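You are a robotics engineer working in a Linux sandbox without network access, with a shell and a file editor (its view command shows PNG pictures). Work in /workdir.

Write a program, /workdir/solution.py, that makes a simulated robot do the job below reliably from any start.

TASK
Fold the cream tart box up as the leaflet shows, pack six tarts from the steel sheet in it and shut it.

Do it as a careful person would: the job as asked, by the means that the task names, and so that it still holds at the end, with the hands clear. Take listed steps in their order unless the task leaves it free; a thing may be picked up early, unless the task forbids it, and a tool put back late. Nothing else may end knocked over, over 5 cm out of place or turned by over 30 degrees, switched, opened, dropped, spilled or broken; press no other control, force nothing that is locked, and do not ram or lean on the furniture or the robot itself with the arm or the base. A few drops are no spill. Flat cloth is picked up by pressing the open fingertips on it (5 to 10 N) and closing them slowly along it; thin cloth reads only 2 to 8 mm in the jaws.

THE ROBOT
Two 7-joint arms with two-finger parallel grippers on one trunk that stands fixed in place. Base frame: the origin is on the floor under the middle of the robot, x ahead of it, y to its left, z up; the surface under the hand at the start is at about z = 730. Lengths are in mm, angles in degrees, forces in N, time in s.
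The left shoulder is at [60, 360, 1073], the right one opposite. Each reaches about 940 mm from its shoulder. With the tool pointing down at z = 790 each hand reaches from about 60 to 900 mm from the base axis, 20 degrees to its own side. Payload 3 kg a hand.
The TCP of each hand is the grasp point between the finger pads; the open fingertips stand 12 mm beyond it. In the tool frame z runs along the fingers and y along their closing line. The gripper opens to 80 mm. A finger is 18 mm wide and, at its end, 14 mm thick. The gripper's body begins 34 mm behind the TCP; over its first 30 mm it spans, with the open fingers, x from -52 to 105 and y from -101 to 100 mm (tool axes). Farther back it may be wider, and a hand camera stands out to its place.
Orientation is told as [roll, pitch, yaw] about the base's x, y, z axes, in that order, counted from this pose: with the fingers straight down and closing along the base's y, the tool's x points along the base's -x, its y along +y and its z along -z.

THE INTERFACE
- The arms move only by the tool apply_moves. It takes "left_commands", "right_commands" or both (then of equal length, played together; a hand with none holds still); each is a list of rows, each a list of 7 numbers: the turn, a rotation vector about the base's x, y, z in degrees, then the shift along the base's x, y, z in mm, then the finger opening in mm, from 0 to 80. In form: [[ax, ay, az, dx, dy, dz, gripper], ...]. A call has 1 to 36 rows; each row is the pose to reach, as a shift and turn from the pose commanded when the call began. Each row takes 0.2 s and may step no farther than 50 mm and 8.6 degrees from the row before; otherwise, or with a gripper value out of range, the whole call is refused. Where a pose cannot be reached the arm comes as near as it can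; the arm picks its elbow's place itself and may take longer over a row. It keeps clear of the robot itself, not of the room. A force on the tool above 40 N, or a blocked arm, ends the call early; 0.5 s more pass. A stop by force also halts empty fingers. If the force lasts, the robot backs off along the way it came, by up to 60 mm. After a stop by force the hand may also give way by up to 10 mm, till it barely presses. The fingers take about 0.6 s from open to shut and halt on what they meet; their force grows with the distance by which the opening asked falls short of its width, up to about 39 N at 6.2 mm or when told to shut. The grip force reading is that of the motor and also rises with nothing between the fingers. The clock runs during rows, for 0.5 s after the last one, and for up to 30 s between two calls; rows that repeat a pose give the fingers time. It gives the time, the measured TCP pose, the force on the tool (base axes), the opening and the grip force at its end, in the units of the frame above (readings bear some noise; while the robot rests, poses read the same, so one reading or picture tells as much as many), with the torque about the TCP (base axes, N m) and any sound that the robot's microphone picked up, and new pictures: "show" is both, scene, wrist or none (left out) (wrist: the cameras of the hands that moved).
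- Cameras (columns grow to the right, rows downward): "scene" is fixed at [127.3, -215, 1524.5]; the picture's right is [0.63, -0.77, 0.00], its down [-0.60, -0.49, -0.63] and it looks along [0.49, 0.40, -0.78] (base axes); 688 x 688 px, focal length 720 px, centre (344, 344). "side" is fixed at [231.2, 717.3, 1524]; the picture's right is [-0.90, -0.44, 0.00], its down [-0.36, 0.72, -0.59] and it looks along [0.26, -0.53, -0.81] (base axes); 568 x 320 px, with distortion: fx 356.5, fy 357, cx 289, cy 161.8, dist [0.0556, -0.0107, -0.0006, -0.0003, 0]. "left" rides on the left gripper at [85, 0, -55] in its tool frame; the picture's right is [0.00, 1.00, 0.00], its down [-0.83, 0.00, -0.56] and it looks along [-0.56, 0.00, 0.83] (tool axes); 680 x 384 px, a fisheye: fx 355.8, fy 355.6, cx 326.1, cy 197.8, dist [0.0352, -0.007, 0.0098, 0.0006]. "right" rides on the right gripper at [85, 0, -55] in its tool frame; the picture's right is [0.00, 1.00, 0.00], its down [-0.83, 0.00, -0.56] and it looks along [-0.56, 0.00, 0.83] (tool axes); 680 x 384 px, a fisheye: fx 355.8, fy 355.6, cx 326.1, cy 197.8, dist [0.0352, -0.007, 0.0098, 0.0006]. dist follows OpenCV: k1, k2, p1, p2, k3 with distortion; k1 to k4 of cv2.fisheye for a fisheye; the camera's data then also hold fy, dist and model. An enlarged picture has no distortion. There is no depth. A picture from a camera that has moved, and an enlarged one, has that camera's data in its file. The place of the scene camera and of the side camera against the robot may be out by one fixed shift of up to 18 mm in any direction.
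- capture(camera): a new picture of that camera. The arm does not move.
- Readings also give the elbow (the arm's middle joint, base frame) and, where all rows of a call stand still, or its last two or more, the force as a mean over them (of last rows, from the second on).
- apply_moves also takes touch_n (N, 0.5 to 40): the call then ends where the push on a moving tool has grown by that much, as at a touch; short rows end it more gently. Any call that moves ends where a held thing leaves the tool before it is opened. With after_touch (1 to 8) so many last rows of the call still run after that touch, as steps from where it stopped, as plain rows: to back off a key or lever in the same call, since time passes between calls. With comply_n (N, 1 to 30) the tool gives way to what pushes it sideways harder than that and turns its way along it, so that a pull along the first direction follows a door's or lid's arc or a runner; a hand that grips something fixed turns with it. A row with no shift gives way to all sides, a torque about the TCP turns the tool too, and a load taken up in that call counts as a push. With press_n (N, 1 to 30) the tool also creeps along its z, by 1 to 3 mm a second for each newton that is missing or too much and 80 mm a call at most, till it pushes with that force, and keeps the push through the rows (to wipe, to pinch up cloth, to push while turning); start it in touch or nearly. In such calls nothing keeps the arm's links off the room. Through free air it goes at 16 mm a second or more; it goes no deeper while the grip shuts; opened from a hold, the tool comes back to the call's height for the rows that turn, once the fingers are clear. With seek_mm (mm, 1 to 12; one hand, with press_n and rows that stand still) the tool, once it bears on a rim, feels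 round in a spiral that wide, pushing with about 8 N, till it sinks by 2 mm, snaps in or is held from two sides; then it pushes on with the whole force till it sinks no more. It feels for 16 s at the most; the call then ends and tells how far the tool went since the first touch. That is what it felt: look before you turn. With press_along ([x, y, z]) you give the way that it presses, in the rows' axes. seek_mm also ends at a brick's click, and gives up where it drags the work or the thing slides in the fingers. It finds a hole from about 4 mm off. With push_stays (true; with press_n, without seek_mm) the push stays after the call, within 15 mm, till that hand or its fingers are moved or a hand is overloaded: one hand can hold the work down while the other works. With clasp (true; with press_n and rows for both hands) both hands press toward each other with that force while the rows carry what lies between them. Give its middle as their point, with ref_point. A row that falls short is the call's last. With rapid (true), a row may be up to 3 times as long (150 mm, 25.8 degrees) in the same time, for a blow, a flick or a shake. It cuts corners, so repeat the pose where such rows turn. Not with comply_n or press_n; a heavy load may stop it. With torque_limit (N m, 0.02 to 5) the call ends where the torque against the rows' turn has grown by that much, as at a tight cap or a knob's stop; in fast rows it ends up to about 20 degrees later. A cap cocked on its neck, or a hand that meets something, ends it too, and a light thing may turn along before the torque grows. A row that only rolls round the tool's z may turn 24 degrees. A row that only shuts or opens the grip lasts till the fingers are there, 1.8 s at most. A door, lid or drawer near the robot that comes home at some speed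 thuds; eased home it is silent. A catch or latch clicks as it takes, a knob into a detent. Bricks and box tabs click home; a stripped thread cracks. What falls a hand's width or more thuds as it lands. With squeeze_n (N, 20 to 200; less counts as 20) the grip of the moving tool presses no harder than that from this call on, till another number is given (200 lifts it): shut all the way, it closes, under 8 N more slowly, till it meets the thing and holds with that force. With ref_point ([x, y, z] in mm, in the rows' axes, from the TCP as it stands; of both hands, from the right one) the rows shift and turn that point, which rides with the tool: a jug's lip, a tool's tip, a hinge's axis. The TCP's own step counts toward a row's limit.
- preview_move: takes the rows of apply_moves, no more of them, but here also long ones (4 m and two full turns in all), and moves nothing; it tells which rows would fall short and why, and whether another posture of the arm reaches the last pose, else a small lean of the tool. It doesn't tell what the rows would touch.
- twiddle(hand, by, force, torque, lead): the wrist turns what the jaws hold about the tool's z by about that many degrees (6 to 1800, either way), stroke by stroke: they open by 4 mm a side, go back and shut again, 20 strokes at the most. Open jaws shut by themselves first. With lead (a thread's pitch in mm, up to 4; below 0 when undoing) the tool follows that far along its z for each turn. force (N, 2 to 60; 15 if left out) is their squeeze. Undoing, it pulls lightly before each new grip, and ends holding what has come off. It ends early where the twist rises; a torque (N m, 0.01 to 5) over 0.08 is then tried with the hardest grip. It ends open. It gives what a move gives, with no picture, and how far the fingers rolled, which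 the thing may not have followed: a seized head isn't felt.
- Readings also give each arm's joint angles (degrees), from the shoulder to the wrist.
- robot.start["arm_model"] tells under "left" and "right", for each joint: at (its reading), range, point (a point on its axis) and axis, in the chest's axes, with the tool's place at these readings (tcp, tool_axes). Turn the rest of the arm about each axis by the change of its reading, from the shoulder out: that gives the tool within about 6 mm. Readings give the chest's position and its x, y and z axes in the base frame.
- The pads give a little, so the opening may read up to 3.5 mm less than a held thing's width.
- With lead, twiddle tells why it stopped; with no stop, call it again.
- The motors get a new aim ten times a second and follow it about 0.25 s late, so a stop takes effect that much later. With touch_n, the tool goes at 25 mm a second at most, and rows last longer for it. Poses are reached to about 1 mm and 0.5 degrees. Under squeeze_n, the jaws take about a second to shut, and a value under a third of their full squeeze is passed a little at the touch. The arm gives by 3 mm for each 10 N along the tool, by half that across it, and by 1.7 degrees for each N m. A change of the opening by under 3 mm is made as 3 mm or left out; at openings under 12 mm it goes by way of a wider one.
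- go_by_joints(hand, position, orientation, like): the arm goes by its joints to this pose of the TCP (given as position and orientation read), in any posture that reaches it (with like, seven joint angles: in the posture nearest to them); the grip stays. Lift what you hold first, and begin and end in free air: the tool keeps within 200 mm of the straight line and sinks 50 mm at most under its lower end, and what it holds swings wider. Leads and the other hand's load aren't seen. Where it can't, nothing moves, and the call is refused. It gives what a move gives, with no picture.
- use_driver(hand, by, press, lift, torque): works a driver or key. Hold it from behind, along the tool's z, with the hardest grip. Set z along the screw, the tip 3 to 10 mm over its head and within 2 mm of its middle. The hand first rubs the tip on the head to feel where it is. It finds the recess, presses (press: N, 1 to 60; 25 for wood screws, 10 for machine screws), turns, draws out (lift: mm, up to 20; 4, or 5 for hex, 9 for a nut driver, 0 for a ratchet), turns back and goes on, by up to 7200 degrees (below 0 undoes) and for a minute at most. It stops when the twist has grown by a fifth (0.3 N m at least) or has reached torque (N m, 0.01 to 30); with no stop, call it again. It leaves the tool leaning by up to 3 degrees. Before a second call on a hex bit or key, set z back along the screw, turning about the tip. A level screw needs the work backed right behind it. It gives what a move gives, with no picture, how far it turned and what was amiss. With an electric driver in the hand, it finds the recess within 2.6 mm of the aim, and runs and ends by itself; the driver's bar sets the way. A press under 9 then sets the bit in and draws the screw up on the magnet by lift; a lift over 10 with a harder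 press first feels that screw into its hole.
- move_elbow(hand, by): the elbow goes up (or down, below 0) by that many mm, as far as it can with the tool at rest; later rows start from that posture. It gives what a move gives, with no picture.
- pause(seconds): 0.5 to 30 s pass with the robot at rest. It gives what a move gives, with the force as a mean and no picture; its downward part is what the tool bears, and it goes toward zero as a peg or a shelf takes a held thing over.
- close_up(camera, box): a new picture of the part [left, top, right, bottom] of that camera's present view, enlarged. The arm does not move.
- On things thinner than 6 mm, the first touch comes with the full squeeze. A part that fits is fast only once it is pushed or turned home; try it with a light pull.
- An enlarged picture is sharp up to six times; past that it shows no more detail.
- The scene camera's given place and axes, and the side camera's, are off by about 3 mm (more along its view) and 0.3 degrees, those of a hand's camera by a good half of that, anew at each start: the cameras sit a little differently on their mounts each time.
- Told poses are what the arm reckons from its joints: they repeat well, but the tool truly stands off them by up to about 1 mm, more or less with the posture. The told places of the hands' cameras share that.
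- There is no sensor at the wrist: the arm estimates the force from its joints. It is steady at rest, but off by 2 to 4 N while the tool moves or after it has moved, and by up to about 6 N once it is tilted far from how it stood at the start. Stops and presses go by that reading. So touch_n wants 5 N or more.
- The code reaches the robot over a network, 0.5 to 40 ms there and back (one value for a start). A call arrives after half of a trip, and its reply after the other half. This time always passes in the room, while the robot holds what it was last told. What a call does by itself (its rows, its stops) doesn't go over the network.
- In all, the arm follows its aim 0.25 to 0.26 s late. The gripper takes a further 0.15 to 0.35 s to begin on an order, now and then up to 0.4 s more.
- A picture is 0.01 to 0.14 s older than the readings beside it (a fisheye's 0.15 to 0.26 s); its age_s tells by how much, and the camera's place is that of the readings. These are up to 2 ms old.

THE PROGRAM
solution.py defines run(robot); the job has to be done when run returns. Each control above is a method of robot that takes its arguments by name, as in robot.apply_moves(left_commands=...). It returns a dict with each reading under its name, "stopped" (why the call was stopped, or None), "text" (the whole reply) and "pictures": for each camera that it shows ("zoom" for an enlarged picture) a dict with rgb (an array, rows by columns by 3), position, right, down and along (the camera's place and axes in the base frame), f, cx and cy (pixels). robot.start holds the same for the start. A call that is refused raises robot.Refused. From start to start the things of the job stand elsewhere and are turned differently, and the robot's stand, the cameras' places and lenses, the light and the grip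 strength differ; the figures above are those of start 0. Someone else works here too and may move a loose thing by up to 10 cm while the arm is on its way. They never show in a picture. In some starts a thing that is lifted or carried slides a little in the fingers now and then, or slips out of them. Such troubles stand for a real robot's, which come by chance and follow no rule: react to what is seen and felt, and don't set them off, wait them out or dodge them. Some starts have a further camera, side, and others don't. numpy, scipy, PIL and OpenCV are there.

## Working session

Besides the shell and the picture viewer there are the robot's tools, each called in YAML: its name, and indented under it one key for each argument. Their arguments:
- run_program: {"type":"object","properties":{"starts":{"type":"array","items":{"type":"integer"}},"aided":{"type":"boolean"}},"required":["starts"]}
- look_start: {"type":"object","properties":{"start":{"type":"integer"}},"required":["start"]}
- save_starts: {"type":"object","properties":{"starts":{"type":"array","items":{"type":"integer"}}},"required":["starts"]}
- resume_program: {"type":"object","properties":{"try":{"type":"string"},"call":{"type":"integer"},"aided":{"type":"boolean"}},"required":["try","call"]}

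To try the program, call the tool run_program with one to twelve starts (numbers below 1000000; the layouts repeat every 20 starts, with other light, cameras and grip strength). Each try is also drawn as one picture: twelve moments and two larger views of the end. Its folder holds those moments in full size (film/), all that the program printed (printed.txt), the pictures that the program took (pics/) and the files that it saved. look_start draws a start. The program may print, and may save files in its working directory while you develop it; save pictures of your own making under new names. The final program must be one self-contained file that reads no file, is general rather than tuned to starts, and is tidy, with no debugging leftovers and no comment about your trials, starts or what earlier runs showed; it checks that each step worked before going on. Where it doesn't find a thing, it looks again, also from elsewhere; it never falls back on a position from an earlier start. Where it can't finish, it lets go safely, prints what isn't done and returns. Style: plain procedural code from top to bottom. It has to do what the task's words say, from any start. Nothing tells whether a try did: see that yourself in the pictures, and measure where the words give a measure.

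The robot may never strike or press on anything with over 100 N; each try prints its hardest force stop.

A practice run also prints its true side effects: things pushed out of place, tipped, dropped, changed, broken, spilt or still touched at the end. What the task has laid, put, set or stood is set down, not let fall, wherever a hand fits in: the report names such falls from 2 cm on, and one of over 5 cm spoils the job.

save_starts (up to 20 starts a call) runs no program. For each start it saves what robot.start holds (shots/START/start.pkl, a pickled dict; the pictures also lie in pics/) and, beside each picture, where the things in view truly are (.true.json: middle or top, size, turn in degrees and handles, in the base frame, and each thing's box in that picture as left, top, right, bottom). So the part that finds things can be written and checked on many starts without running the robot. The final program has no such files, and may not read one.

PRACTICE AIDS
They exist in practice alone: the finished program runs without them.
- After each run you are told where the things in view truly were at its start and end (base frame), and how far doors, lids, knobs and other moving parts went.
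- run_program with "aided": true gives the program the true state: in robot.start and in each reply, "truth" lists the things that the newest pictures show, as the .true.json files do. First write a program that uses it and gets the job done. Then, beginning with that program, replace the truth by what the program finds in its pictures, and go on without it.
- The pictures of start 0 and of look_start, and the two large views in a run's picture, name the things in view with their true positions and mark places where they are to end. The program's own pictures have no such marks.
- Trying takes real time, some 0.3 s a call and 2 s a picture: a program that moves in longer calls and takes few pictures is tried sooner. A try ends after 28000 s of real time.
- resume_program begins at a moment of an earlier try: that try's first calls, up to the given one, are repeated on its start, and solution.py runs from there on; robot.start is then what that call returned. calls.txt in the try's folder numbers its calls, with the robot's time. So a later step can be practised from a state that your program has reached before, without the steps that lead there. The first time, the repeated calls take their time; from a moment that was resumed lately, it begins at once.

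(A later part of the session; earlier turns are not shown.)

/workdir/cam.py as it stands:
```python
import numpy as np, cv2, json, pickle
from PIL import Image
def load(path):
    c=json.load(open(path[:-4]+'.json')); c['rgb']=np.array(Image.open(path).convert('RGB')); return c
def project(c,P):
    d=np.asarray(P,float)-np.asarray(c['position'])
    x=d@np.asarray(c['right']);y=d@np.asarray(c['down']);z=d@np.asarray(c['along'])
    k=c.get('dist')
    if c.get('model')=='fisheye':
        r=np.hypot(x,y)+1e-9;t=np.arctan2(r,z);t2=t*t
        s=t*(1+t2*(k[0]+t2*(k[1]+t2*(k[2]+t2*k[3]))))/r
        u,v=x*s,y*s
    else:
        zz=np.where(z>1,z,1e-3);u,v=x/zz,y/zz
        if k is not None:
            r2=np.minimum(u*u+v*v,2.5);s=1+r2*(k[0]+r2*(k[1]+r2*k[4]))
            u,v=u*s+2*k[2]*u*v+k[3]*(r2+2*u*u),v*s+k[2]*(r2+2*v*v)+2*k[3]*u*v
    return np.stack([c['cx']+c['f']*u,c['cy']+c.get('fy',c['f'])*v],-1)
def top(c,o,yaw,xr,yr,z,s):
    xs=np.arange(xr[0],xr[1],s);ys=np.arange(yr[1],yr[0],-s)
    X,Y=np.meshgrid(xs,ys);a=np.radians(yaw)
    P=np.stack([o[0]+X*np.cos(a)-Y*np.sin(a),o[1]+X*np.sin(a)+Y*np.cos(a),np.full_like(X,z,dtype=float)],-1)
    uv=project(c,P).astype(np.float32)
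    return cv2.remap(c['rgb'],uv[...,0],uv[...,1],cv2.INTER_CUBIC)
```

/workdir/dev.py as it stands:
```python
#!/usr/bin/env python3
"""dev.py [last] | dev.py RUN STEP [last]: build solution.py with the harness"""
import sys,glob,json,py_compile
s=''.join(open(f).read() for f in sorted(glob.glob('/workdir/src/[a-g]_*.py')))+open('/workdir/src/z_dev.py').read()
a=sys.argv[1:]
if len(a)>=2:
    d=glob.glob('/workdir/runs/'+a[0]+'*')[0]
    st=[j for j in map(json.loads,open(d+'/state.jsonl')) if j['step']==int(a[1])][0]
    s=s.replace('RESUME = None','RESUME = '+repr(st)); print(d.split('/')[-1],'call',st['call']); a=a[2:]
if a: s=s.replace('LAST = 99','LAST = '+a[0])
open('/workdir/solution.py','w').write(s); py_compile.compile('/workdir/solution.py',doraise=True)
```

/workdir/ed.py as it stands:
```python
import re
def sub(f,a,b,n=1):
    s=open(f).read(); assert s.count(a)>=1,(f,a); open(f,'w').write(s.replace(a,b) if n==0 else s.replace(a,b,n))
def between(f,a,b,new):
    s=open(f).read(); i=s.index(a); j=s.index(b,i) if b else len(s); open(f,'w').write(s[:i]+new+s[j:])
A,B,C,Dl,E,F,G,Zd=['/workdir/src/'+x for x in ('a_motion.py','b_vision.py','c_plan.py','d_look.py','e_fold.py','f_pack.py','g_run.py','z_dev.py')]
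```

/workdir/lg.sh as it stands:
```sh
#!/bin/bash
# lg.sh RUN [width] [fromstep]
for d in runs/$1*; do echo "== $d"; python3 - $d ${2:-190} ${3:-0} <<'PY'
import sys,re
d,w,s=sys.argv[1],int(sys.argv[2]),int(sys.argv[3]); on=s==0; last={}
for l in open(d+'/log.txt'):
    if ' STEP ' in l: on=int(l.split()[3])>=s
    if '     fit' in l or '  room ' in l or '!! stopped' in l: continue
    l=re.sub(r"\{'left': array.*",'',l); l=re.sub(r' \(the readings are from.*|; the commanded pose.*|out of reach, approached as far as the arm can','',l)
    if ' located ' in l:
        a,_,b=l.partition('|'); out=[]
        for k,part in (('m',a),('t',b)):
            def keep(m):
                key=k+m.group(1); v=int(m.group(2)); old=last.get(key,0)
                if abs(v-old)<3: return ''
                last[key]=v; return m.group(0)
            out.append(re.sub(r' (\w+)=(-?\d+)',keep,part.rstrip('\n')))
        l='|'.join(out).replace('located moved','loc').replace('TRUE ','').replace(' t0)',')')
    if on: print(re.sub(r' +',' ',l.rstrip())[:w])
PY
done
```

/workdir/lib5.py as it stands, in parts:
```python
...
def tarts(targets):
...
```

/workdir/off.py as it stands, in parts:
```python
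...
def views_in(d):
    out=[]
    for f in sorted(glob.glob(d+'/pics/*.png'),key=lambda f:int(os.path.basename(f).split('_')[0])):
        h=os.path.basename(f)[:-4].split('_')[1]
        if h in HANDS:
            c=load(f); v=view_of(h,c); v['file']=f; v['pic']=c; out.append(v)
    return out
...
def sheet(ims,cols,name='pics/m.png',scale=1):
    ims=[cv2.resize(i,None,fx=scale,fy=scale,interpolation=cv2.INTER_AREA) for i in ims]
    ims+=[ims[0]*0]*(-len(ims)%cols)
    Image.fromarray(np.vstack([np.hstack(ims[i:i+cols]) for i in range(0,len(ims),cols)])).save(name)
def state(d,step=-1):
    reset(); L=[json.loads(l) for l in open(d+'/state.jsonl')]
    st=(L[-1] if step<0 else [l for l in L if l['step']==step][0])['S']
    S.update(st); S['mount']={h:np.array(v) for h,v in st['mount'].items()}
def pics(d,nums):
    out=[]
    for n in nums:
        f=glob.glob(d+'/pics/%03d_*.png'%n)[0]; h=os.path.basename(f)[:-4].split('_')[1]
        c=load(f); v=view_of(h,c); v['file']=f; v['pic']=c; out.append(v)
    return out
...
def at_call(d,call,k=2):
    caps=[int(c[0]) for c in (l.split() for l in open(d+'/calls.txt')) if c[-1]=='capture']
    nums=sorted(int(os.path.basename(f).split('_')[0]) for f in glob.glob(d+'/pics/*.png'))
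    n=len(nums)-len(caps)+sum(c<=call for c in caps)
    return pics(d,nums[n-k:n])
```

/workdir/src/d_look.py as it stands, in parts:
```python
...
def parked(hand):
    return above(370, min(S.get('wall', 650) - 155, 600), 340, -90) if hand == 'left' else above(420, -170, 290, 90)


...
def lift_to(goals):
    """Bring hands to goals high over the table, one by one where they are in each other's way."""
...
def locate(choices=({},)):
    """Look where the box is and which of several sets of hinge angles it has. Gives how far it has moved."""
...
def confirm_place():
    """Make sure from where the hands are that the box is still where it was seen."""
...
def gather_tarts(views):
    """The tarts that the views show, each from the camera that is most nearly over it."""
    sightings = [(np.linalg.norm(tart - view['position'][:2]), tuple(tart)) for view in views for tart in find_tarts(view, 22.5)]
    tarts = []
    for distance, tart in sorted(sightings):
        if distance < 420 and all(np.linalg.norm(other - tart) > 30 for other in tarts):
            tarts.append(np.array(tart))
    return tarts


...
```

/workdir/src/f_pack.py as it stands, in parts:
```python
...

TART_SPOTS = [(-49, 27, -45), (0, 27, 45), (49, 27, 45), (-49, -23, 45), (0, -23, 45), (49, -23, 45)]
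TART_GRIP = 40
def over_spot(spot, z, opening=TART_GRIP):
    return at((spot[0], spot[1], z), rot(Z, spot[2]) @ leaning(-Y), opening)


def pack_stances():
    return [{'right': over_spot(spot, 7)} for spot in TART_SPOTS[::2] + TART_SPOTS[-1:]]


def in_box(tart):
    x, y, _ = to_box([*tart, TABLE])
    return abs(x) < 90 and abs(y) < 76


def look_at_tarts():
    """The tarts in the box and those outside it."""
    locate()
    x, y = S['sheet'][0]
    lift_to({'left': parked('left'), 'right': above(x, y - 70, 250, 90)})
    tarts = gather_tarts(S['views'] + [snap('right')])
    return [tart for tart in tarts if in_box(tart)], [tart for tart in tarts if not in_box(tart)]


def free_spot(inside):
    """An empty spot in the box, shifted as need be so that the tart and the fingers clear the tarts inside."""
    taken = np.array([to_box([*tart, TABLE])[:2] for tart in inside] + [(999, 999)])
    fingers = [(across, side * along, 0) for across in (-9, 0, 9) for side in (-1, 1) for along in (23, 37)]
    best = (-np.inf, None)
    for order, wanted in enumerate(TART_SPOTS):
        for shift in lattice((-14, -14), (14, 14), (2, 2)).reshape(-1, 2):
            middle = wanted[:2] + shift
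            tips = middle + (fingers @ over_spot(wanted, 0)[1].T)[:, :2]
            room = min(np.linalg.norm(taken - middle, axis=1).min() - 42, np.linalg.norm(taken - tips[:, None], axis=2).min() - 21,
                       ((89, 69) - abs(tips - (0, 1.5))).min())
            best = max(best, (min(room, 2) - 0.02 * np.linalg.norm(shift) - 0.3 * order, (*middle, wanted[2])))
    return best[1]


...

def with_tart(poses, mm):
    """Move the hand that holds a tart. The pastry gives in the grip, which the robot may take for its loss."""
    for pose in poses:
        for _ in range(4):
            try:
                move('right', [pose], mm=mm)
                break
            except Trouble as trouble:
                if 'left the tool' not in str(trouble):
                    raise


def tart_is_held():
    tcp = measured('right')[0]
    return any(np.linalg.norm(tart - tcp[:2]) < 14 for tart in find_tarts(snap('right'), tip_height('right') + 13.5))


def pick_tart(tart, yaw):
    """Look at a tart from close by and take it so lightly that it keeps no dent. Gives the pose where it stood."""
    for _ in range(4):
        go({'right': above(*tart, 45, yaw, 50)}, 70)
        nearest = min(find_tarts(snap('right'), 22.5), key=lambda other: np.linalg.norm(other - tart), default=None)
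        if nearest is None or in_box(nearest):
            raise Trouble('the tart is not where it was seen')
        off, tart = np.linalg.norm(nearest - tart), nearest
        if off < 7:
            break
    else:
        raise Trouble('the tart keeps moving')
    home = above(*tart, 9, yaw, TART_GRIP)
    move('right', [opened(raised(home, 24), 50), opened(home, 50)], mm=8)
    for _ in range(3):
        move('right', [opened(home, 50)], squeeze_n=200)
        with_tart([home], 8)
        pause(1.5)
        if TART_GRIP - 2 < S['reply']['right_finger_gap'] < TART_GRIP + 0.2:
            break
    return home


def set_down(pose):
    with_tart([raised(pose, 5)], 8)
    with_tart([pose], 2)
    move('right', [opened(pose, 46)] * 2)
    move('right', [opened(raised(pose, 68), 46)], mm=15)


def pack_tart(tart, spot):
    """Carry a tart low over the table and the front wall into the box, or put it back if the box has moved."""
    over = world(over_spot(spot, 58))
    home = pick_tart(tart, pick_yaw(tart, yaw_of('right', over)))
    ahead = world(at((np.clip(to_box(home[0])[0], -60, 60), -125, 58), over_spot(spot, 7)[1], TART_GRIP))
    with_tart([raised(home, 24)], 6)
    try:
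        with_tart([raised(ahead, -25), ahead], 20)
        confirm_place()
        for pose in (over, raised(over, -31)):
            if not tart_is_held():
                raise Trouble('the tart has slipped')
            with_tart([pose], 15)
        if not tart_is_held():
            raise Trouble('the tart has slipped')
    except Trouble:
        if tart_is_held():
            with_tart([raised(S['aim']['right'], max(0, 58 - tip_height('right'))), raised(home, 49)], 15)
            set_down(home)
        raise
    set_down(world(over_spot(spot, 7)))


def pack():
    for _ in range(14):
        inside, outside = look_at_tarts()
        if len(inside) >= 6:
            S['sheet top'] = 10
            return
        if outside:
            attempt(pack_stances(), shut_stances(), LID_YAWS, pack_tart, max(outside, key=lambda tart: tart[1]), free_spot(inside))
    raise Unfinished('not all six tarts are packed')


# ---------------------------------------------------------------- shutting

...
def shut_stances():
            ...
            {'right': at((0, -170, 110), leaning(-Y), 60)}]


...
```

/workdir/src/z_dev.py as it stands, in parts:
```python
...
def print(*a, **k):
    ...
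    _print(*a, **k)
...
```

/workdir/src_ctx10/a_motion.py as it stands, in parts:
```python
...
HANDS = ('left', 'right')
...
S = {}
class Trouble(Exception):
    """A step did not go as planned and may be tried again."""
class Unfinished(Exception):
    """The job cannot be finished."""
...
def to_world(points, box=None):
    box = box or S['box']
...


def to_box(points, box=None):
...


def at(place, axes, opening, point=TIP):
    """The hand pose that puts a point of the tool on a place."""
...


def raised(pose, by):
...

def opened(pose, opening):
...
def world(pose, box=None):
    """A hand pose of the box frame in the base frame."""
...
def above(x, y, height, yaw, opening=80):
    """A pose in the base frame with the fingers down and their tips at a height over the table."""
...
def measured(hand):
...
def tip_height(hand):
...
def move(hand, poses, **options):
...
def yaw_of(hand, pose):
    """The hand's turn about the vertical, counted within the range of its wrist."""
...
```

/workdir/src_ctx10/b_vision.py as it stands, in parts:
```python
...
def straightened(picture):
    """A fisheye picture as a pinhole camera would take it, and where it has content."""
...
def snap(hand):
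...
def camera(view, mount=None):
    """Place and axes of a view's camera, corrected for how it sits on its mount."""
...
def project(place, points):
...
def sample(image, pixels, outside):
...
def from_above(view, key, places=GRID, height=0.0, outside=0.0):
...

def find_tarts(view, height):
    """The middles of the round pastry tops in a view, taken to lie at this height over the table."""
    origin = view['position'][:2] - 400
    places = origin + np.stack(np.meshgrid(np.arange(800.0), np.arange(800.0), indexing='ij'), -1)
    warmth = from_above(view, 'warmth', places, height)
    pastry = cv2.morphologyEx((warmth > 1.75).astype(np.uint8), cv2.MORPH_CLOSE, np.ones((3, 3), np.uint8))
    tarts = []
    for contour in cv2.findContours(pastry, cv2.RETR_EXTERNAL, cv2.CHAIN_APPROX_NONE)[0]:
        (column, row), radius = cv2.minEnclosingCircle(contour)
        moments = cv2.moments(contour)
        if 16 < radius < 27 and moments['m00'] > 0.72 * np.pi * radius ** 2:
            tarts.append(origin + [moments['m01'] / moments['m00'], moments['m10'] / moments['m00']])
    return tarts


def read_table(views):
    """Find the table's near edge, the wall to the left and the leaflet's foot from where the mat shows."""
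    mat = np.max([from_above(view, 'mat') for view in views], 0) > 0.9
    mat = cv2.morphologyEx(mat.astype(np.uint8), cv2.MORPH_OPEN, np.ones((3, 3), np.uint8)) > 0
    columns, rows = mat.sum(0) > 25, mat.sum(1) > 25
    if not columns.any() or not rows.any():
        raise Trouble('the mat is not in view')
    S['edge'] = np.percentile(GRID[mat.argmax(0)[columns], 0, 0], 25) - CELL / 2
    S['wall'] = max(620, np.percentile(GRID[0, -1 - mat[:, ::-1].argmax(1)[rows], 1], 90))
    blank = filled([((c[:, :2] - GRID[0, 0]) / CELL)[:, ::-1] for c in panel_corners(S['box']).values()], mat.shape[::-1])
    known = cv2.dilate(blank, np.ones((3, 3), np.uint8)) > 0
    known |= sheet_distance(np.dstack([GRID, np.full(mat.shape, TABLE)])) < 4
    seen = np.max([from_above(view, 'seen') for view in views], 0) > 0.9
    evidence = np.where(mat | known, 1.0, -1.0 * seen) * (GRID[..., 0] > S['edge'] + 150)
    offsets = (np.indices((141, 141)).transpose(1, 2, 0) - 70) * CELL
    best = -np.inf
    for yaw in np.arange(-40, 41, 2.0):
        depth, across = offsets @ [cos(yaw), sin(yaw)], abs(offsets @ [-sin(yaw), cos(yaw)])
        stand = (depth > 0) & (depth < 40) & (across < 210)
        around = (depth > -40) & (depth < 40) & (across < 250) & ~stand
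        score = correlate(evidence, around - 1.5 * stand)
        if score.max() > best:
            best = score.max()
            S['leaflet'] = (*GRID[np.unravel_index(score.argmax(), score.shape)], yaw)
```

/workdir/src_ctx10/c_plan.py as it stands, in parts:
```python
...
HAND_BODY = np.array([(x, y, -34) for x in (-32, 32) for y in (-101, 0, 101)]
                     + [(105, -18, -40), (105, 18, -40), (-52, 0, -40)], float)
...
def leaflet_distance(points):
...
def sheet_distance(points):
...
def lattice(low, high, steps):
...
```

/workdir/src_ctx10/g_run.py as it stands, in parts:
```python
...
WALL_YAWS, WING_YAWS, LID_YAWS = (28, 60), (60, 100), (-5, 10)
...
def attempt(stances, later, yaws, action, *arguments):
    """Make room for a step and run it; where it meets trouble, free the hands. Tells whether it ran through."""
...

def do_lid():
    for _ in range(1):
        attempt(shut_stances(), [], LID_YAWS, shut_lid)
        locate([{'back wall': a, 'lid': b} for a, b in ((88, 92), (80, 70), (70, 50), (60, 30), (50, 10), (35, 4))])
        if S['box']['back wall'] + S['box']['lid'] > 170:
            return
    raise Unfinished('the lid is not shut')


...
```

View /workdir/runs/095_start21/film.png

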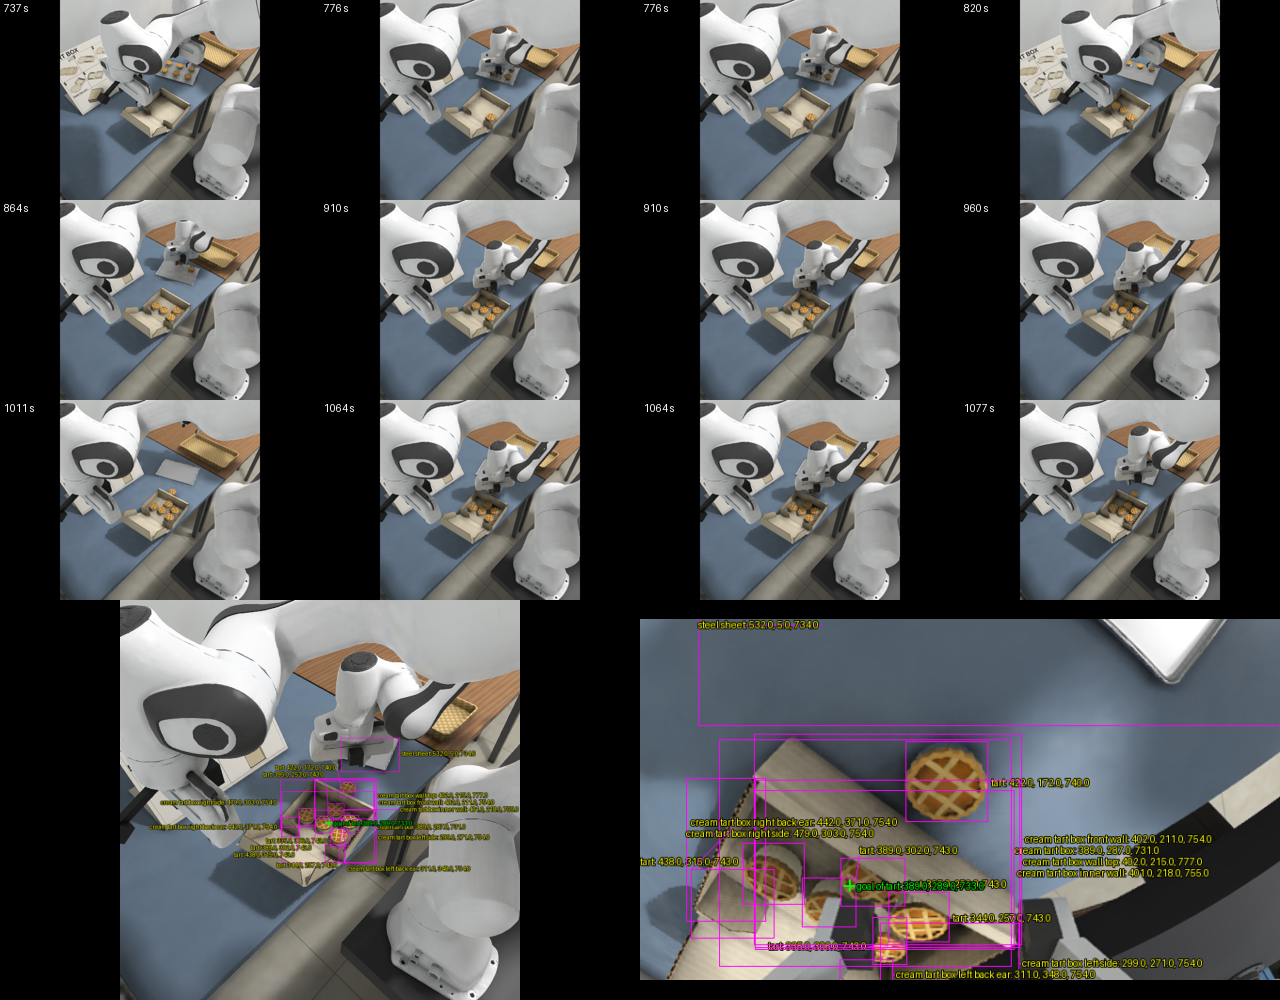

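```bash
cd /workdir && python3 - <<'E'
from ed import *
sub(F,"TART_SPOTS = [(-49, 27, -45), (0, 27, 45), (49, 27, 45), (-49, -23, 45), (0, -23, 45), (49, -23, 45)]","TART_SPOTS = [(-47, 27, -45), (0, 27, 45), (47, 27, 45), (-47, -22, 45), (0, -22, 45), (47, -22, 45)]")
between(F,"def free_spot(","def with_tart",'''def finger_outline(pose):
    tcp, axes, opening = pose
    corners = [(across, side * (opening / 2 + out), 0) for across in (-9, 0, 9) for side in (-1, 1) for out in (0, 14)]
    return tcp + corners @ axes.T


def tart_distance(points, tarts):
    """How far points in the base frame keep from the rims of the tarts."""
    return min((np.linalg.norm(points[..., :2] - tart, axis=-1).min() for tart in tarts), default=999) - 21


def free_spot(inside):
    """An empty spot in the box, shifted as need be so that the tart and the fingers clear the tarts inside."""
    def worth(choice):
        order, dx, dy = choice
        pose = over_spot(np.add(TART_SPOTS[order], (dx, dy, 0)), 7, 45)
        room = min(tart_distance(world(pose)[0], inside) - 21, tart_distance(finger_outline(world(pose)), inside),
                   ((83, 65) - abs(finger_outline(pose)[:, :2] - (0, 2))).min())
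        return min(room, 1.5) - 0.02 * np.hypot(dx, dy) - 0.3 * order

    order, dx, dy = max(lattice((0, -14, -14), (5, 14, 14), (1, 2, 2)).reshape(-1, 3), key=worth)
    return np.add(TART_SPOTS[order], (dx, dy, 0))


def pick_yaw(tart, others, wanted):
    """The hand's turn nearest to the wanted one that keeps it clear of the leaflet, the box and the other tarts."""
    def worth(yaw):
        tcp, axes, _ = pose = above(*tart, 9, yaw, 50)
        x, y, _ = to_box(finger_outline(pose)).T
        room = min(leaflet_distance(tcp + HAND_BODY @ axes.T).min() / 2, np.maximum(abs(x) - 98, -83 - y).min() / 2,
                   tart_distance(finger_outline(pose), others))
        return min(room, 8) - 0.02 * abs(yaw - wanted)

    return max(np.arange(-15, 166, 7.5), key=worth)


''')
between(F,"def tart_is_held","def pick_tart",'''def tart_is_held():
    """Whether the hand's camera sees pastry where the top of a held tart would be."""
    view, (tcp, axes) = snap('right'), measured('right')
    pixels = project(camera(view), tcp + lattice((0, -14, 0), (14, 14, 0), (1, 1, 1))[:, :, 0] @ axes.T)
    return np.mean(sample(view['warmth'], pixels, 0) > 1.6) > 0.5


''')
sub(F,"""opened(pose, 46)] * 2)
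    move('right', [opened(raised(pose, 68), 46)], mm=15)""","""opened(pose, 45)] * 2)
    move('right', [opened(raised(pose, 68), 45)], mm=15)""")
between(F,"def pack_tart","def pack():",'''def pack_tart(tart, others, spot):
    """Carry a tart low over the table and the front wall into the box, or put it back if the box has moved."""
    over = world(over_spot(spot, 58))
    home = pick_tart(tart, pick_yaw(tart, others, yaw_of('right', over)))
    x, y, _ = to_box(home[0])
    ahead = world(at((np.clip(x, -60, 60), -125, 58), over_spot(spot, 7)[1], TART_GRIP))
    try:
        if y < -125:
            with_tart([raised(home, 24)], 6)
            with_tart([raised(ahead, -25), ahead], 20)
        else:
            with_tart([raised(home, 49)], 6)
        confirm_place()
        for pose in (over, raised(over, -31), raised(over, -46)):
            if not tart_is_held():
                raise Trouble('the tart has slipped')
            with_tart([pose], 15)
    except Trouble:
        if tart_is_held():
            with_tart([raised(S['aim']['right'], max(0, 58 - tip_height('right'))), raised(home, 49)], 15)
            set_down(home)
        raise
    set_down(raised(over, -51))


''')
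sub(F,"""        if outside:
            attempt(pack_stances(), shut_stances(), LID_YAWS, pack_tart, max(outside, key=lambda tart: tart[1]), free_spot(inside))
""","""        if outside:
            *others, nearest = sorted(outside, key=lambda tart: tart[1])
            attempt(pack_stances(), shut_stances(), LID_YAWS, pack_tart, nearest, others, free_spot(inside))
""")
sub(F,"""    with_tart([raised(pose, 5)], 8)
    with_tart([pose], 2)
""","""    with_tart([raised(pose, 5), pose], 6)
""")
sub(F,"for pose in (over, raised(over, -31), raised(over, -46)):","for pose in (over, raised(over, -31), raised(over, -40)):")
E
./dev.py 090_start21 12 12
```

```text
090_start21 call 340
```

resume_program:
  try: "090_start21"
  call: 340
  aided: true

```text
start 21: the program ran to its end; ended at 973 s after 203 calls; force stops 0; side effects: tart broken; picture: runs/096_start21/film.png
truly, at the start (base frame, mm): cream tart box middle [488.0, 308.0, 731.0], turned 43.0 degrees; tart middle [587.0, 66.0, 744.0], turned -149.0 degrees; cream tart box inside top [487.0, 309.0, 733.0], turned 43.0 degrees; tart middle [451.0, 14.0, 744.0], turned 111.0 degrees; tart middle [477.0, -55.0, 744.0], turned 136.0 degrees; tart middle [545.0, -29.0, 744.0], turned -174.0 degrees; tart middle [519.0, 40.0, 744.0], turned 161.0 degrees; tart middle [613.0, -4.0, 744.0], turned -124.0 degrees; basket middle [505.0, -275.0, 748.0], turned -90.0 degrees; cream tart box right side middle [572.0, 385.0, 731.0], turned to 0.0 degrees (shut 90.0, open 0.0); cream tart box right back ear middle [505.0, 458.0, 731.0], turned to 0.0 degrees (shut 90.0, open 0.0); cream tart box back wall middle [421.0, 381.0, 731.0], turned to -0.0 degrees (shut 90.0, open 0.0); leaflet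 middle [765.0, 373.0, 863.0], turned -91.0 degrees; cream tart box right front ear middle [641.0, 310.0, 731.0], turned to -0.0 degrees (shut 90.0, open 0.0); cream tart box front wall middle [555.0, 235.0, 731.0], turned to -0.0 degrees (shut 90.0, open 0.0); cream tart box wall top middle [573.0, 216.0, 731.0], turned to -0.0 degrees (shut 90.0, open 0.0)
truly, at the end (base frame, mm): cream tart box middle [388.0, 271.0, 731.0], turned 5.0 degrees; tart middle [337.0, 296.0, 743.0], turned -151.0 degrees; cream tart box inside top [388.0, 273.0, 733.0], turned 5.0 degrees; tart middle [385.0, 299.0, 743.0], turned 159.0 degrees; tart middle [432.0, 304.0, 743.0], turned 108.0 degrees; tart middle [344.0, 248.0, 741.0], turned -127.0 degrees; tart middle [389.0, 251.0, 743.0], turned -177.0 degrees; tart middle [344.0, 247.0, 758.0], turned 136.0 degrees; cream tart box lid flap middle [371.0, 481.0, 873.0], turned to 68.4 degrees (shut 90.0, open 0.0); steel sheet middle [532.0, 5.0, 734.0], turned -69.0 degrees; cream tart box lid middle [374.0, 436.0, 808.0], turned to 5.7 degrees (shut 90.0, open 0.0); cream tart box right lid wing middle [461.0, 433.0, 822.0], turned to 92.1 degrees (shut 90.0, open 0.0); cream tart box left lid wing middle [289.0, 419.0, 822.0], turned to 91.6 degrees (shut 90.0, open 0.0); basket middle [505.0, -275.0, 748.0], turned -90.0 degrees; cream tart box wall top middle [394.0, 198.0, 777.0], turned to 82.0 degrees (shut 90.0, open 0.0); cream tart box front wall middle [394.0, 195.0, 754.0], turned to 89.4 degrees (shut 90.0, open 0.0)
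truly, parts that move: cream tart box right side turns from 90 (shut) to 0 (open) degrees: 0 at the start, 0 to 89.5 on the way, 89.5 at the end; cream tart box right back ear turns from 90 (shut) to 0 (open) degrees: 0 at the start, 0 to 89.2 on the way, 89.2 at the end; cream tart box back wall turns from 90 (shut) to 0 (open) degrees: -0 at the start, -0 to 37.3 on the way, 37.2 at the end; cream tart box right front ear turns from 90 (shut) to 0 (open) degrees: -0 at the start, -0 to 89.6 on the way, 89.6 at the end; cream tart box front wall turns from 90 (shut) to 0 (open) degrees: -0 at the start, -0 to 89.4 on the way, 89.4 at the end; cream tart box wall top turns from 90 (shut) to 0 (open) degrees: -0 at the start, -0 to 82 on the way, 82 at the end; cream tart box lid flap turns from 90 (shut) to 0 (open) degrees: 68.4 at the start, 68.4 to 68.4 on the way, 68.4 at the end; cream tart box right lid wing turns from 90 (shut) to 0 (open) degrees: 92.1 at the start, 92.1 to 92.1 on the way, 92.1 at the end
Not done: not all six tarts are packed
```

```bash
cd /workdir && ./lg.sh 096 130 | head -70; tail -3 runs/096_start21/printed.txt
```

```text
== runs/096_start21
 340 737 STEP 12 pack
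 343 739 loc 0.2 (387.5 272.8 5.0) rs=89 ls=89 rbe=82 lbe=82 rfe=82 lfe=82 fw=89 wt=84 iw=95 lw=92 rw=89 tuck=59 bw=39 lid=4 | (38
 345 742 tarts in [] out [[477.0, -55.0], [545.0, -29.0], [612.0, -3.0], [451.0, 13.0], [519.0, 40.0], [586.0, 66.0]] TRUE [[587.0
 345 742 spot [-47 27 -45]
 369 768 loc 0.3 (387.8 273.0 5.0) | (388 271 5) ls=90 lbe=89 bw=37 rbe=88 rfe=90
 371 772 tarts in [[-48.0, 27.0]] out [[477.0, -55.0], [545.0, -29.0], [612.0, -2.0], [451.0, 14.0], [518.0, 40.0]] TRUE [[337.0, 
 371 772 spot [ 0 27 45]
 395 797 loc 0.1 (387.7 272.9 5.0) | (388 271 5) lfe=90
 397 801 tarts in [[-0.0, 29.0], [-47.0, 29.0]] out [[477.0, -55.0], [545.0, -29.0], [612.0, -2.0], [451.0, 14.0]] TRUE [[337.0, 2
 397 801 spot [47 27 45]
 422 827 loc 0.2 (387.6 272.8 5.0) | (388 271 5)
 425 832 tarts in [[-0.0, 27.0], [-48.0, 28.0], [47.0, 29.0]] out [[477.0, -55.0], [545.0, -29.0], [612.0, -4.0]] TRUE [[337.0, 29
 425 832 spot [-47 -22 45]
 450 859 loc 0.2 (387.8 272.8 5.0) | (388 271 5)
 453 864 tarts in [[-46.0, -21.0], [-0.0, 27.0], [-48.0, 27.0], [47.0, 29.0]] out [[477.0, -55.0], [545.0, -29.0]] TRUE [[337.0, 2
 453 864 spot [ 0 -22 45]
 478 890 loc 0.3 (387.7 272.6 5.1) | (388 271 5)
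 480 894 tarts in [[-0.0, 27.0], [-48.0, 28.0], [47.0, 29.0]] out [[477.0, -55.0]] TRUE [[337.0, 296.0, 743.0], [385.0, 299.0, 743
 480 894 spot [-47 -22 45]
 505 922 loc 0.3 (387.5 272.8 5.0) | (388 271 5)
 507 925 tarts in [[47.0, 29.0]] out [] TRUE [[337.0, 296.0, 743.0], [385.0, 299.0, 743.0], [432.0, 304.0, 743.0], [344.0, 248.0, 
 510 928 loc 0.1 (387.5 272.8 5.0) | (388 271 5)
 512 932 tarts in [[47.0, 29.0], [-1.0, 27.0], [-1.0, -21.0]] out [] TRUE [[337.0, 296.0, 743.0], [385.0, 299.0, 743.0], [432.0, 3
 515 935 loc 0.4 (387.7 272.6 5.0) | (388 271 5)
 517 938 tarts in [[47.0, 29.0], [-1.0, 27.0], [-50.0, -38.0]] out [] TRUE [[337.0, 296.0, 743.0], [385.0, 299.0, 743.0], [432.0, 
 520 942 loc 0.0 (387.7 272.6 5.0) | (388 271 5)
 522 945 tarts in [[47.0, 29.0], [-1.0, 27.0], [-0.0, -21.0]] out [] TRUE [[337.0, 296.0, 743.0], [385.0, 299.0, 743.0], [432.0, 3
 525 948 loc 0.4 (387.5 273.0 5.0) | (388 271 5)
 527 952 tarts in [[47.0, 29.0]] out [] TRUE [[337.0, 296.0, 743.0], [385.0, 299.0, 743.0], [432.0, 304.0, 743.0], [344.0, 248.0, 
 530 955 loc 0.1 (387.4 273.0 5.0) tuck=69 | (388 271 5)
 532 958 tarts in [[47.0, 29.0], [-1.0, 27.0], [0.0, -21.0]] out [] TRUE [[337.0, 296.0, 743.0], [385.0, 299.0, 743.0], [432.0, 30
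 535 962 loc 0.6 (387.9 272.7 5.0) | (388 271 5)
 537 965 tarts in [[47.0, 29.0]] out [] TRUE [[337.0, 296.0, 743.0], [385.0, 299.0, 743.0], [432.0, 304.0, 743.0], [344.0, 248.0, 
 540 968 loc 0.3 (387.7 272.9 5.0) | (388 271 5)
 542 972 tarts in [[47.0, 29.0]] out [] TRUE [[337.0, 296.0, 743.0], [385.0, 299.0, 743.0], [432.0, 304.0, 743.0], [344.0, 248.0, 
 543 973 PRINT Not done: not all six tarts are packed
Not done: not all six tarts are packed
```

```bash
cd /workdir && python3 - <<'E'
from off import *
d='runs/096_start21'; state(d)
ims=[]
for v in at_call(d,478,2)+at_call(d,480,1):
    print(v['file'],v['position'])
    im=straightened(v['pic'])[0].astype(np.uint8)
    ims+=[im[20:500,150:770]]
    places=to_world(lattice((-155,-120,0),(154,119,0),(1,1,1))[:,:,0])[...,:2]
    w=from_above(v,'warmth',places,22.5).T[::-1]
    t=np.dstack([np.clip(w*80,0,255).astype(np.uint8)]*3); t[w>1.75]=(255,80,0)
    ims.append(cv2.resize(t,None,fx=2,fy=2))
sheet(ims[::2]+ims[1::2],3,scale=0.8)
E
```

```text
runs/096_start21/pics/528_left.png [ 383.8  560.5 1075.6]
runs/096_start21/pics/529_right.png [ 384.1  120.  1076.3]
runs/096_start21/pics/531_right.png [ 532.8 -150.5 1046.7]
```

View /workdir/pics/m.png

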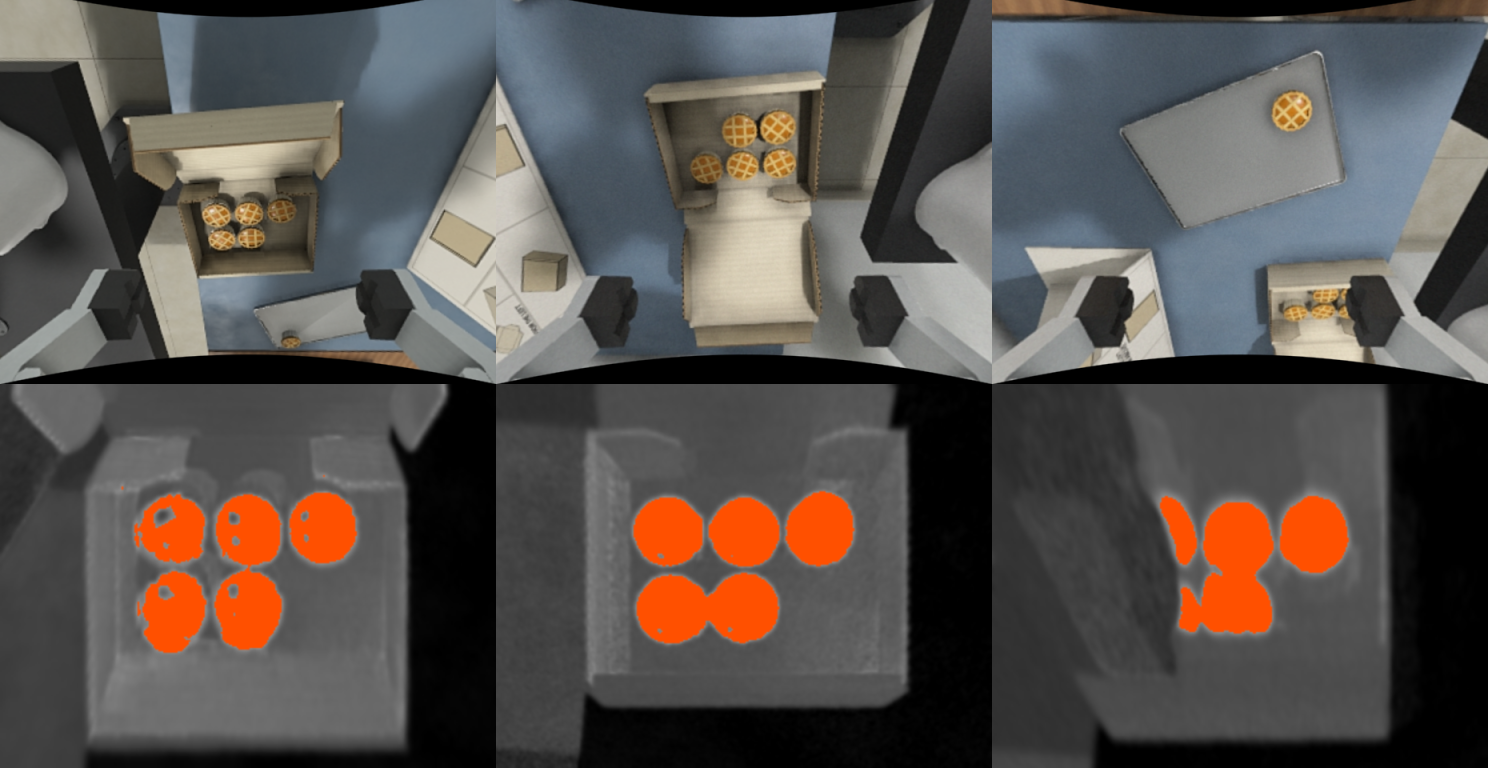

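```bash
cd /workdir && cp src/b_vision.py /tmp/b_old.py && python3 - <<'E'
from ed import *
between(B,"def find_tarts","def read_table",'''def find_tarts(view, height=22.5):
    """The middles of the round pastry tops in a view. Tops that touch are told apart by their cores."""
    places = view['position'][:2] - 400 + np.indices((800, 800)).transpose(1, 2, 0)
    pastry = (from_above(view, 'warmth', places, height) > 1.75).astype(np.uint8)
    pastry = cv2.morphologyEx(pastry, cv2.MORPH_CLOSE, np.ones((3, 3), np.uint8))
    outlines = cv2.findContours(pastry, cv2.RETR_LIST, cv2.CHAIN_APPROX_NONE)[0]
    cv2.drawContours(pastry, [outline for outline in outlines if cv2.contourArea(outline) < 300], -1, 1, cv2.FILLED)
    cores = (cv2.distanceTransform(pastry, cv2.DIST_L2, 5) > 13).astype(np.uint8)
    points, tarts = places[pastry > 0], []
    for core in cv2.findContours(cores, cv2.RETR_EXTERNAL, cv2.CHAIN_APPROX_NONE)[0]:
        (column, row), radius = cv2.minEnclosingCircle(core)
        distances = np.linalg.norm(points - places[round(row), round(column)], axis=1)
        if 3 < radius < 14 and (distances < 19).sum() > 960 and (abs(distances - 27) < 2).sum() < 380:
            tarts.append(points[distances < 24].mean(0))
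    return tarts


''')
sub(Dl,"find_tarts(view, 22.5)","find_tarts(view)")
sub(F,"find_tarts(snap('right'), 22.5)","find_tarts(snap('right'))")
E
cat > t7.py <<'E'
from off import *
src=open('/tmp/b_old.py').read(); exec(src[src.index('def find_tarts'):src.index('def read_table')].replace('find_tarts','old_tarts'))
import re
for d in sorted(glob.glob('runs/0[6-8]*'))[::2]:
    if not os.path.exists(d+'/state.jsonl'): continue
    try: state(d)
    except Exception: continue
    if 'sheet' not in S: continue
    nums=sorted(int(os.path.basename(f).split('_')[0]) for f in glob.glob(d+'/pics/*.png') if 'left' in f or 'right' in f)
    no=nn=bad=0; dm=0
    for v in pics(d,[n for n in nums if n>3][:8]):
        if v['hand'] not in HANDS: continue
        a,b=old_tarts(v,22.5),find_tarts(v)
        no+=len(a); nn+=len(b)
        for t in b:
            if sheet_distance(np.array([*t,730]))>-30: bad+=1; print('   false',v['file'],t,np.linalg.norm(t-v['position'][:2]).round())
            if a:
                e=min(np.linalg.norm(t-o) for o in a)
                if e<20: dm=max(dm,e)
    print(d,no,nn,bad,round(dm,1))
d='runs/096_start21'; state(d)
for c in (450,478,505):
  for v in at_call(d,c,2): print(c,v['hand'],[to_box([*t,730])[:2].round().tolist() for t in find_tarts(v)])
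E
python3 t7.py
```

```text
runs/065_start20 14 16 0 0.0
runs/065_start26 14 15 0 0.5
runs/070_start25 15 15 0 0.3
runs/070_start33 8 8 0 0.0
runs/076_start20 9 10 0 0.0
runs/076_start26 9 9 0 0.3
runs/078_start25 8 9 0 0.1
runs/078_start33 3 3 0 0.0
runs/080_start33 0 0 0 0
runs/081_start26 9 9 0 0.4
runs/082_start33 0 1 0 0
runs/087_start26 8 9 0 0.8
450 left [[47.0, 30.0], [0.0, 29.0], [-46.0, -22.0], [-47.0, 29.0]]
450 right [[47.0, 29.0], [-0.0, 27.0], [-46.0, -21.0], [-48.0, 27.0]]
478 left [[46.0, 30.0], [-1.0, -22.0], [0.0, 28.0], [-47.0, -22.0], [-48.0, 28.0]]
478 right [[47.0, 29.0], [-1.0, -21.0], [-0.0, 27.0], [-45.0, -21.0], [-48.0, 27.0]]
505 left [[46.0, 29.0], [-0.0, -21.0], [-1.0, 27.0], [-47.0, 27.0]]
505 right [[47.0, 29.0], [-1.0, 27.0], [-2.0, -20.0], [-46.0, -17.0], [-47.0, 27.0]]
```

```bash
cd /workdir && python3 - <<'E'
from ed import *
between(F,"def look_at_tarts","def finger_outline",'''def look_at_tarts():
    """The tarts in the box and those outside it, looked for from further places while some are missing."""
    locate()
    views, (x, y), box = S['views'], S['sheet'][0], S['box']
    for pose in (above(x, y - 70, 250, 90), above(box['x'], box['y'], 220, 90), above(x - 30, y, 280, 0), above(x, y - 170, 280, 90)):
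        lift_to({'left': parked('left'), 'right': pose})
        views.append(snap('right'))
        tarts = gather_tarts(views)
        if len(tarts) >= 6:
            break
    return [tart for tart in tarts if in_box(tart)], [tart for tart in tarts if not in_box(tart)]


''')
between(F,"def pack():","# ---------------------------------------------------------------- shutting",'')
sub(G,"def do_lid():",'''def do_tarts():
    spots = []
    for _ in range(14):
        inside, outside = look_at_tarts()
        if len(inside) >= 6:
            S['sheet top'] = 10
            return
        if outside:
            *others, nearest = sorted(outside, key=lambda tart: tart[1])
            spot = free_spot(inside + [to_world(filled_spot)[:2] for filled_spot in spots])
            if attempt(pack_stances(), shut_stances(), LID_YAWS, pack_tart, nearest, others, spot):
                spots.append(spot)
    raise Unfinished('not all six tarts are packed')


def do_lid():''')
sub(G,"(pack,)","(do_tarts,)")
import glob,json
for f in sorted(glob.glob('shots/*/pics/*scene*.true.json')):
    j=json.load(open(f)); j=j if isinstance(j,list) else j.get('things',j)
    print(sum(t['name']=='tart' for t in j),end=' ')
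E
./dev.py 090_start21 12 13
```

```text
6 6 6 6 6 6 6 6 6 6 6 6 6 6 6 6 6 6 6 6 090_start21 call 340
```

resume_program:
  try: "090_start21"
  call: 340
  aided: true

```text
start 21: the program ran to its end; ended at 982 s after 193 calls; force stops 0; side effects: none; picture: runs/097_start21/film.png
truly, at the start (base frame, mm): cream tart box middle [488.0, 308.0, 731.0], turned 43.0 degrees; tart middle [587.0, 66.0, 744.0], turned -149.0 degrees; cream tart box inside top [487.0, 309.0, 733.0], turned 43.0 degrees; tart middle [451.0, 14.0, 744.0], turned 111.0 degrees; tart middle [477.0, -55.0, 744.0], turned 136.0 degrees; tart middle [545.0, -29.0, 744.0], turned -174.0 degrees; tart middle [519.0, 40.0, 744.0], turned 161.0 degrees; tart middle [613.0, -4.0, 744.0], turned -124.0 degrees; basket middle [505.0, -275.0, 748.0], turned -90.0 degrees; cream tart box right side middle [572.0, 385.0, 731.0], turned to 0.0 degrees (shut 90.0, open 0.0); cream tart box right back ear middle [505.0, 458.0, 731.0], turned to 0.0 degrees (shut 90.0, open 0.0); cream tart box back wall middle [421.0, 381.0, 731.0], turned to -0.0 degrees (shut 90.0, open 0.0); leaflet middle [765.0, 373.0, 863.0], turned -91.0 degrees; cream tart box right front ear middle [641.0, 310.0, 731.0], turned to -0.0 degrees (shut 90.0, open 0.0); cream tart box front wall middle [555.0, 235.0, 731.0], turned to -0.0 degrees (shut 90.0, open 0.0); cream tart box wall top middle [573.0, 216.0, 731.0], turned to -0.0 degrees (shut 90.0, open 0.0)
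truly, at the end (base frame, mm): cream tart box middle [388.0, 268.0, 731.0], turned 5.0 degrees; tart middle [338.0, 292.0, 743.0], turned -151.0 degrees; cream tart box inside top [388.0, 270.0, 733.0], turned 5.0 degrees; tart middle [385.0, 297.0, 743.0], turned 160.0 degrees; tart middle [432.0, 301.0, 743.0], turned 108.0 degrees; tart middle [343.0, 242.0, 743.0], turned -126.0 degrees; tart middle [390.0, 248.0, 743.0], turned -176.0 degrees; tart middle [436.0, 252.0, 743.0], turned 135.0 degrees; cream tart box lid flap middle [383.0, 323.0, 913.0], turned to 55.6 degrees (shut 90.0, open 0.0); cream tart box lid middle [380.0, 356.0, 837.0], turned to 51.0 degrees (shut 90.0, open 0.0); cream tart box left lid wing middle [296.0, 331.0, 836.0], turned to 91.5 degrees (shut 90.0, open 0.0); cream tart box right lid wing middle [468.0, 347.0, 836.0], turned to 92.0 degrees (shut 90.0, open 0.0); cream tart box wall top middle [395.0, 195.0, 777.0], turned to 82.0 degrees (shut 90.0, open 0.0); cream tart box inner wall middle [394.0, 198.0, 755.0], turned to 97.0 degrees (shut 90.0, open 0.0); cream tart box front wall middle [395.0, 191.0, 754.0], turned to 89.4 degrees (shut 90.0, open 0.0); cream tart box left side middle [297.0, 260.0, 754.0], turned to 89.9 degrees (shut 90.0, open 0.0)
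truly, parts that move: cream tart box right side turns from 90 (shut) to 0 (open) degrees: 0 at the start, 0 to 89.5 on the way, 89.4 at the end; cream tart box right back ear turns from 90 (shut) to 0 (open) degrees: 0 at the start, 0 to 90 on the way, 89.6 at the end; cream tart box back wall turns from 90 (shut) to 0 (open) degrees: -0 at the start, -0 to 90.6 on the way, 62.8 at the end; cream tart box right front ear turns from 90 (shut) to 0 (open) degrees: -0 at the start, -0 to 89.6 on the way, 89.6 at the end; cream tart box front wall turns from 90 (shut) to 0 (open) degrees: -0 at the start, -0 to 89.9 on the way, 89.4 at the end; cream tart box wall top turns from 90 (shut) to 0 (open) degrees: -0 at the start, -0 to 82 on the way, 82 at the end; cream tart box lid flap turns from 90 (shut) to 0 (open) degrees: 68.4 at the start, 55.2 to 117.3 on the way, 55.6 at the end; cream tart box right lid wing turns from 90 (shut) to 0 (open) degrees: 92.1 at the start, 92 to 92.1 on the way, 92 at the end
Not done: the lid is not shut
```

```bash
cd /workdir && ./lg.sh 097 130 | grep -v "spot\|loc 0" | head -70; tail -3 runs/097_start21/printed.txt
```

```text
== runs/097_start21
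 340 737 STEP 12 do_tarts
 345 742 tarts in [] out [[477.0, -55.0], [545.0, -29.0], [612.0, -3.0], [451.0, 13.0], [518.0, 40.0], [586.0, 66.0]] TRUE [[587.0
 371 772 tarts in [[-48.0, 27.0]] out [[477.0, -55.0], [545.0, -29.0], [613.0, -2.0], [451.0, 14.0], [518.0, 40.0]] TRUE [[338.0, 
 398 802 tarts in [[-1.0, 27.0], [-47.0, 27.0]] out [[477.0, -55.0], [545.0, -28.0], [613.0, -2.0], [451.0, 14.0]] TRUE [[338.0, 2
 426 833 tarts in [[-1.0, 27.0], [-47.0, 27.0], [46.0, 29.0]] out [[477.0, -53.0], [545.0, -27.0], [613.0, -1.0]] TRUE [[338.0, 29
 454 865 tarts in [[-47.0, -22.0], [-1.0, 27.0], [-47.0, 27.0], [46.0, 28.0]] out [[477.0, -55.0], [545.0, -29.0]] TRUE [[338.0, 2
 481 895 tarts in [[-0.0, -21.0], [-46.0, -22.0], [-1.0, 27.0], [-47.0, 27.0], [46.0, 29.0]] out [[477.0, -55.0]] TRUE [[338.0, 29
 508 925 tarts in [[1.0, -21.0], [-46.0, -22.0], [45.0, -20.0], [-1.0, 27.0], [-47.0, 27.0], [46.0, 28.0]] out [] TRUE [[338.0, 29
 508 925 STEP 13 do_lid
 521 952 !! ['left hand : row 5 (row 5: the arm would meet the other arm; short by 3.0 mm and 3.0 degrees)']
 532 980 loc 3.1 (387.8 269.7 5.3) lw=95 tuck=62 bw=56 lid=47 | (388 268 5) tuck=56 lid=51 bw=63
 533 982 PRINT Not done: the lid is not shut
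Not done: the lid is not shut
```

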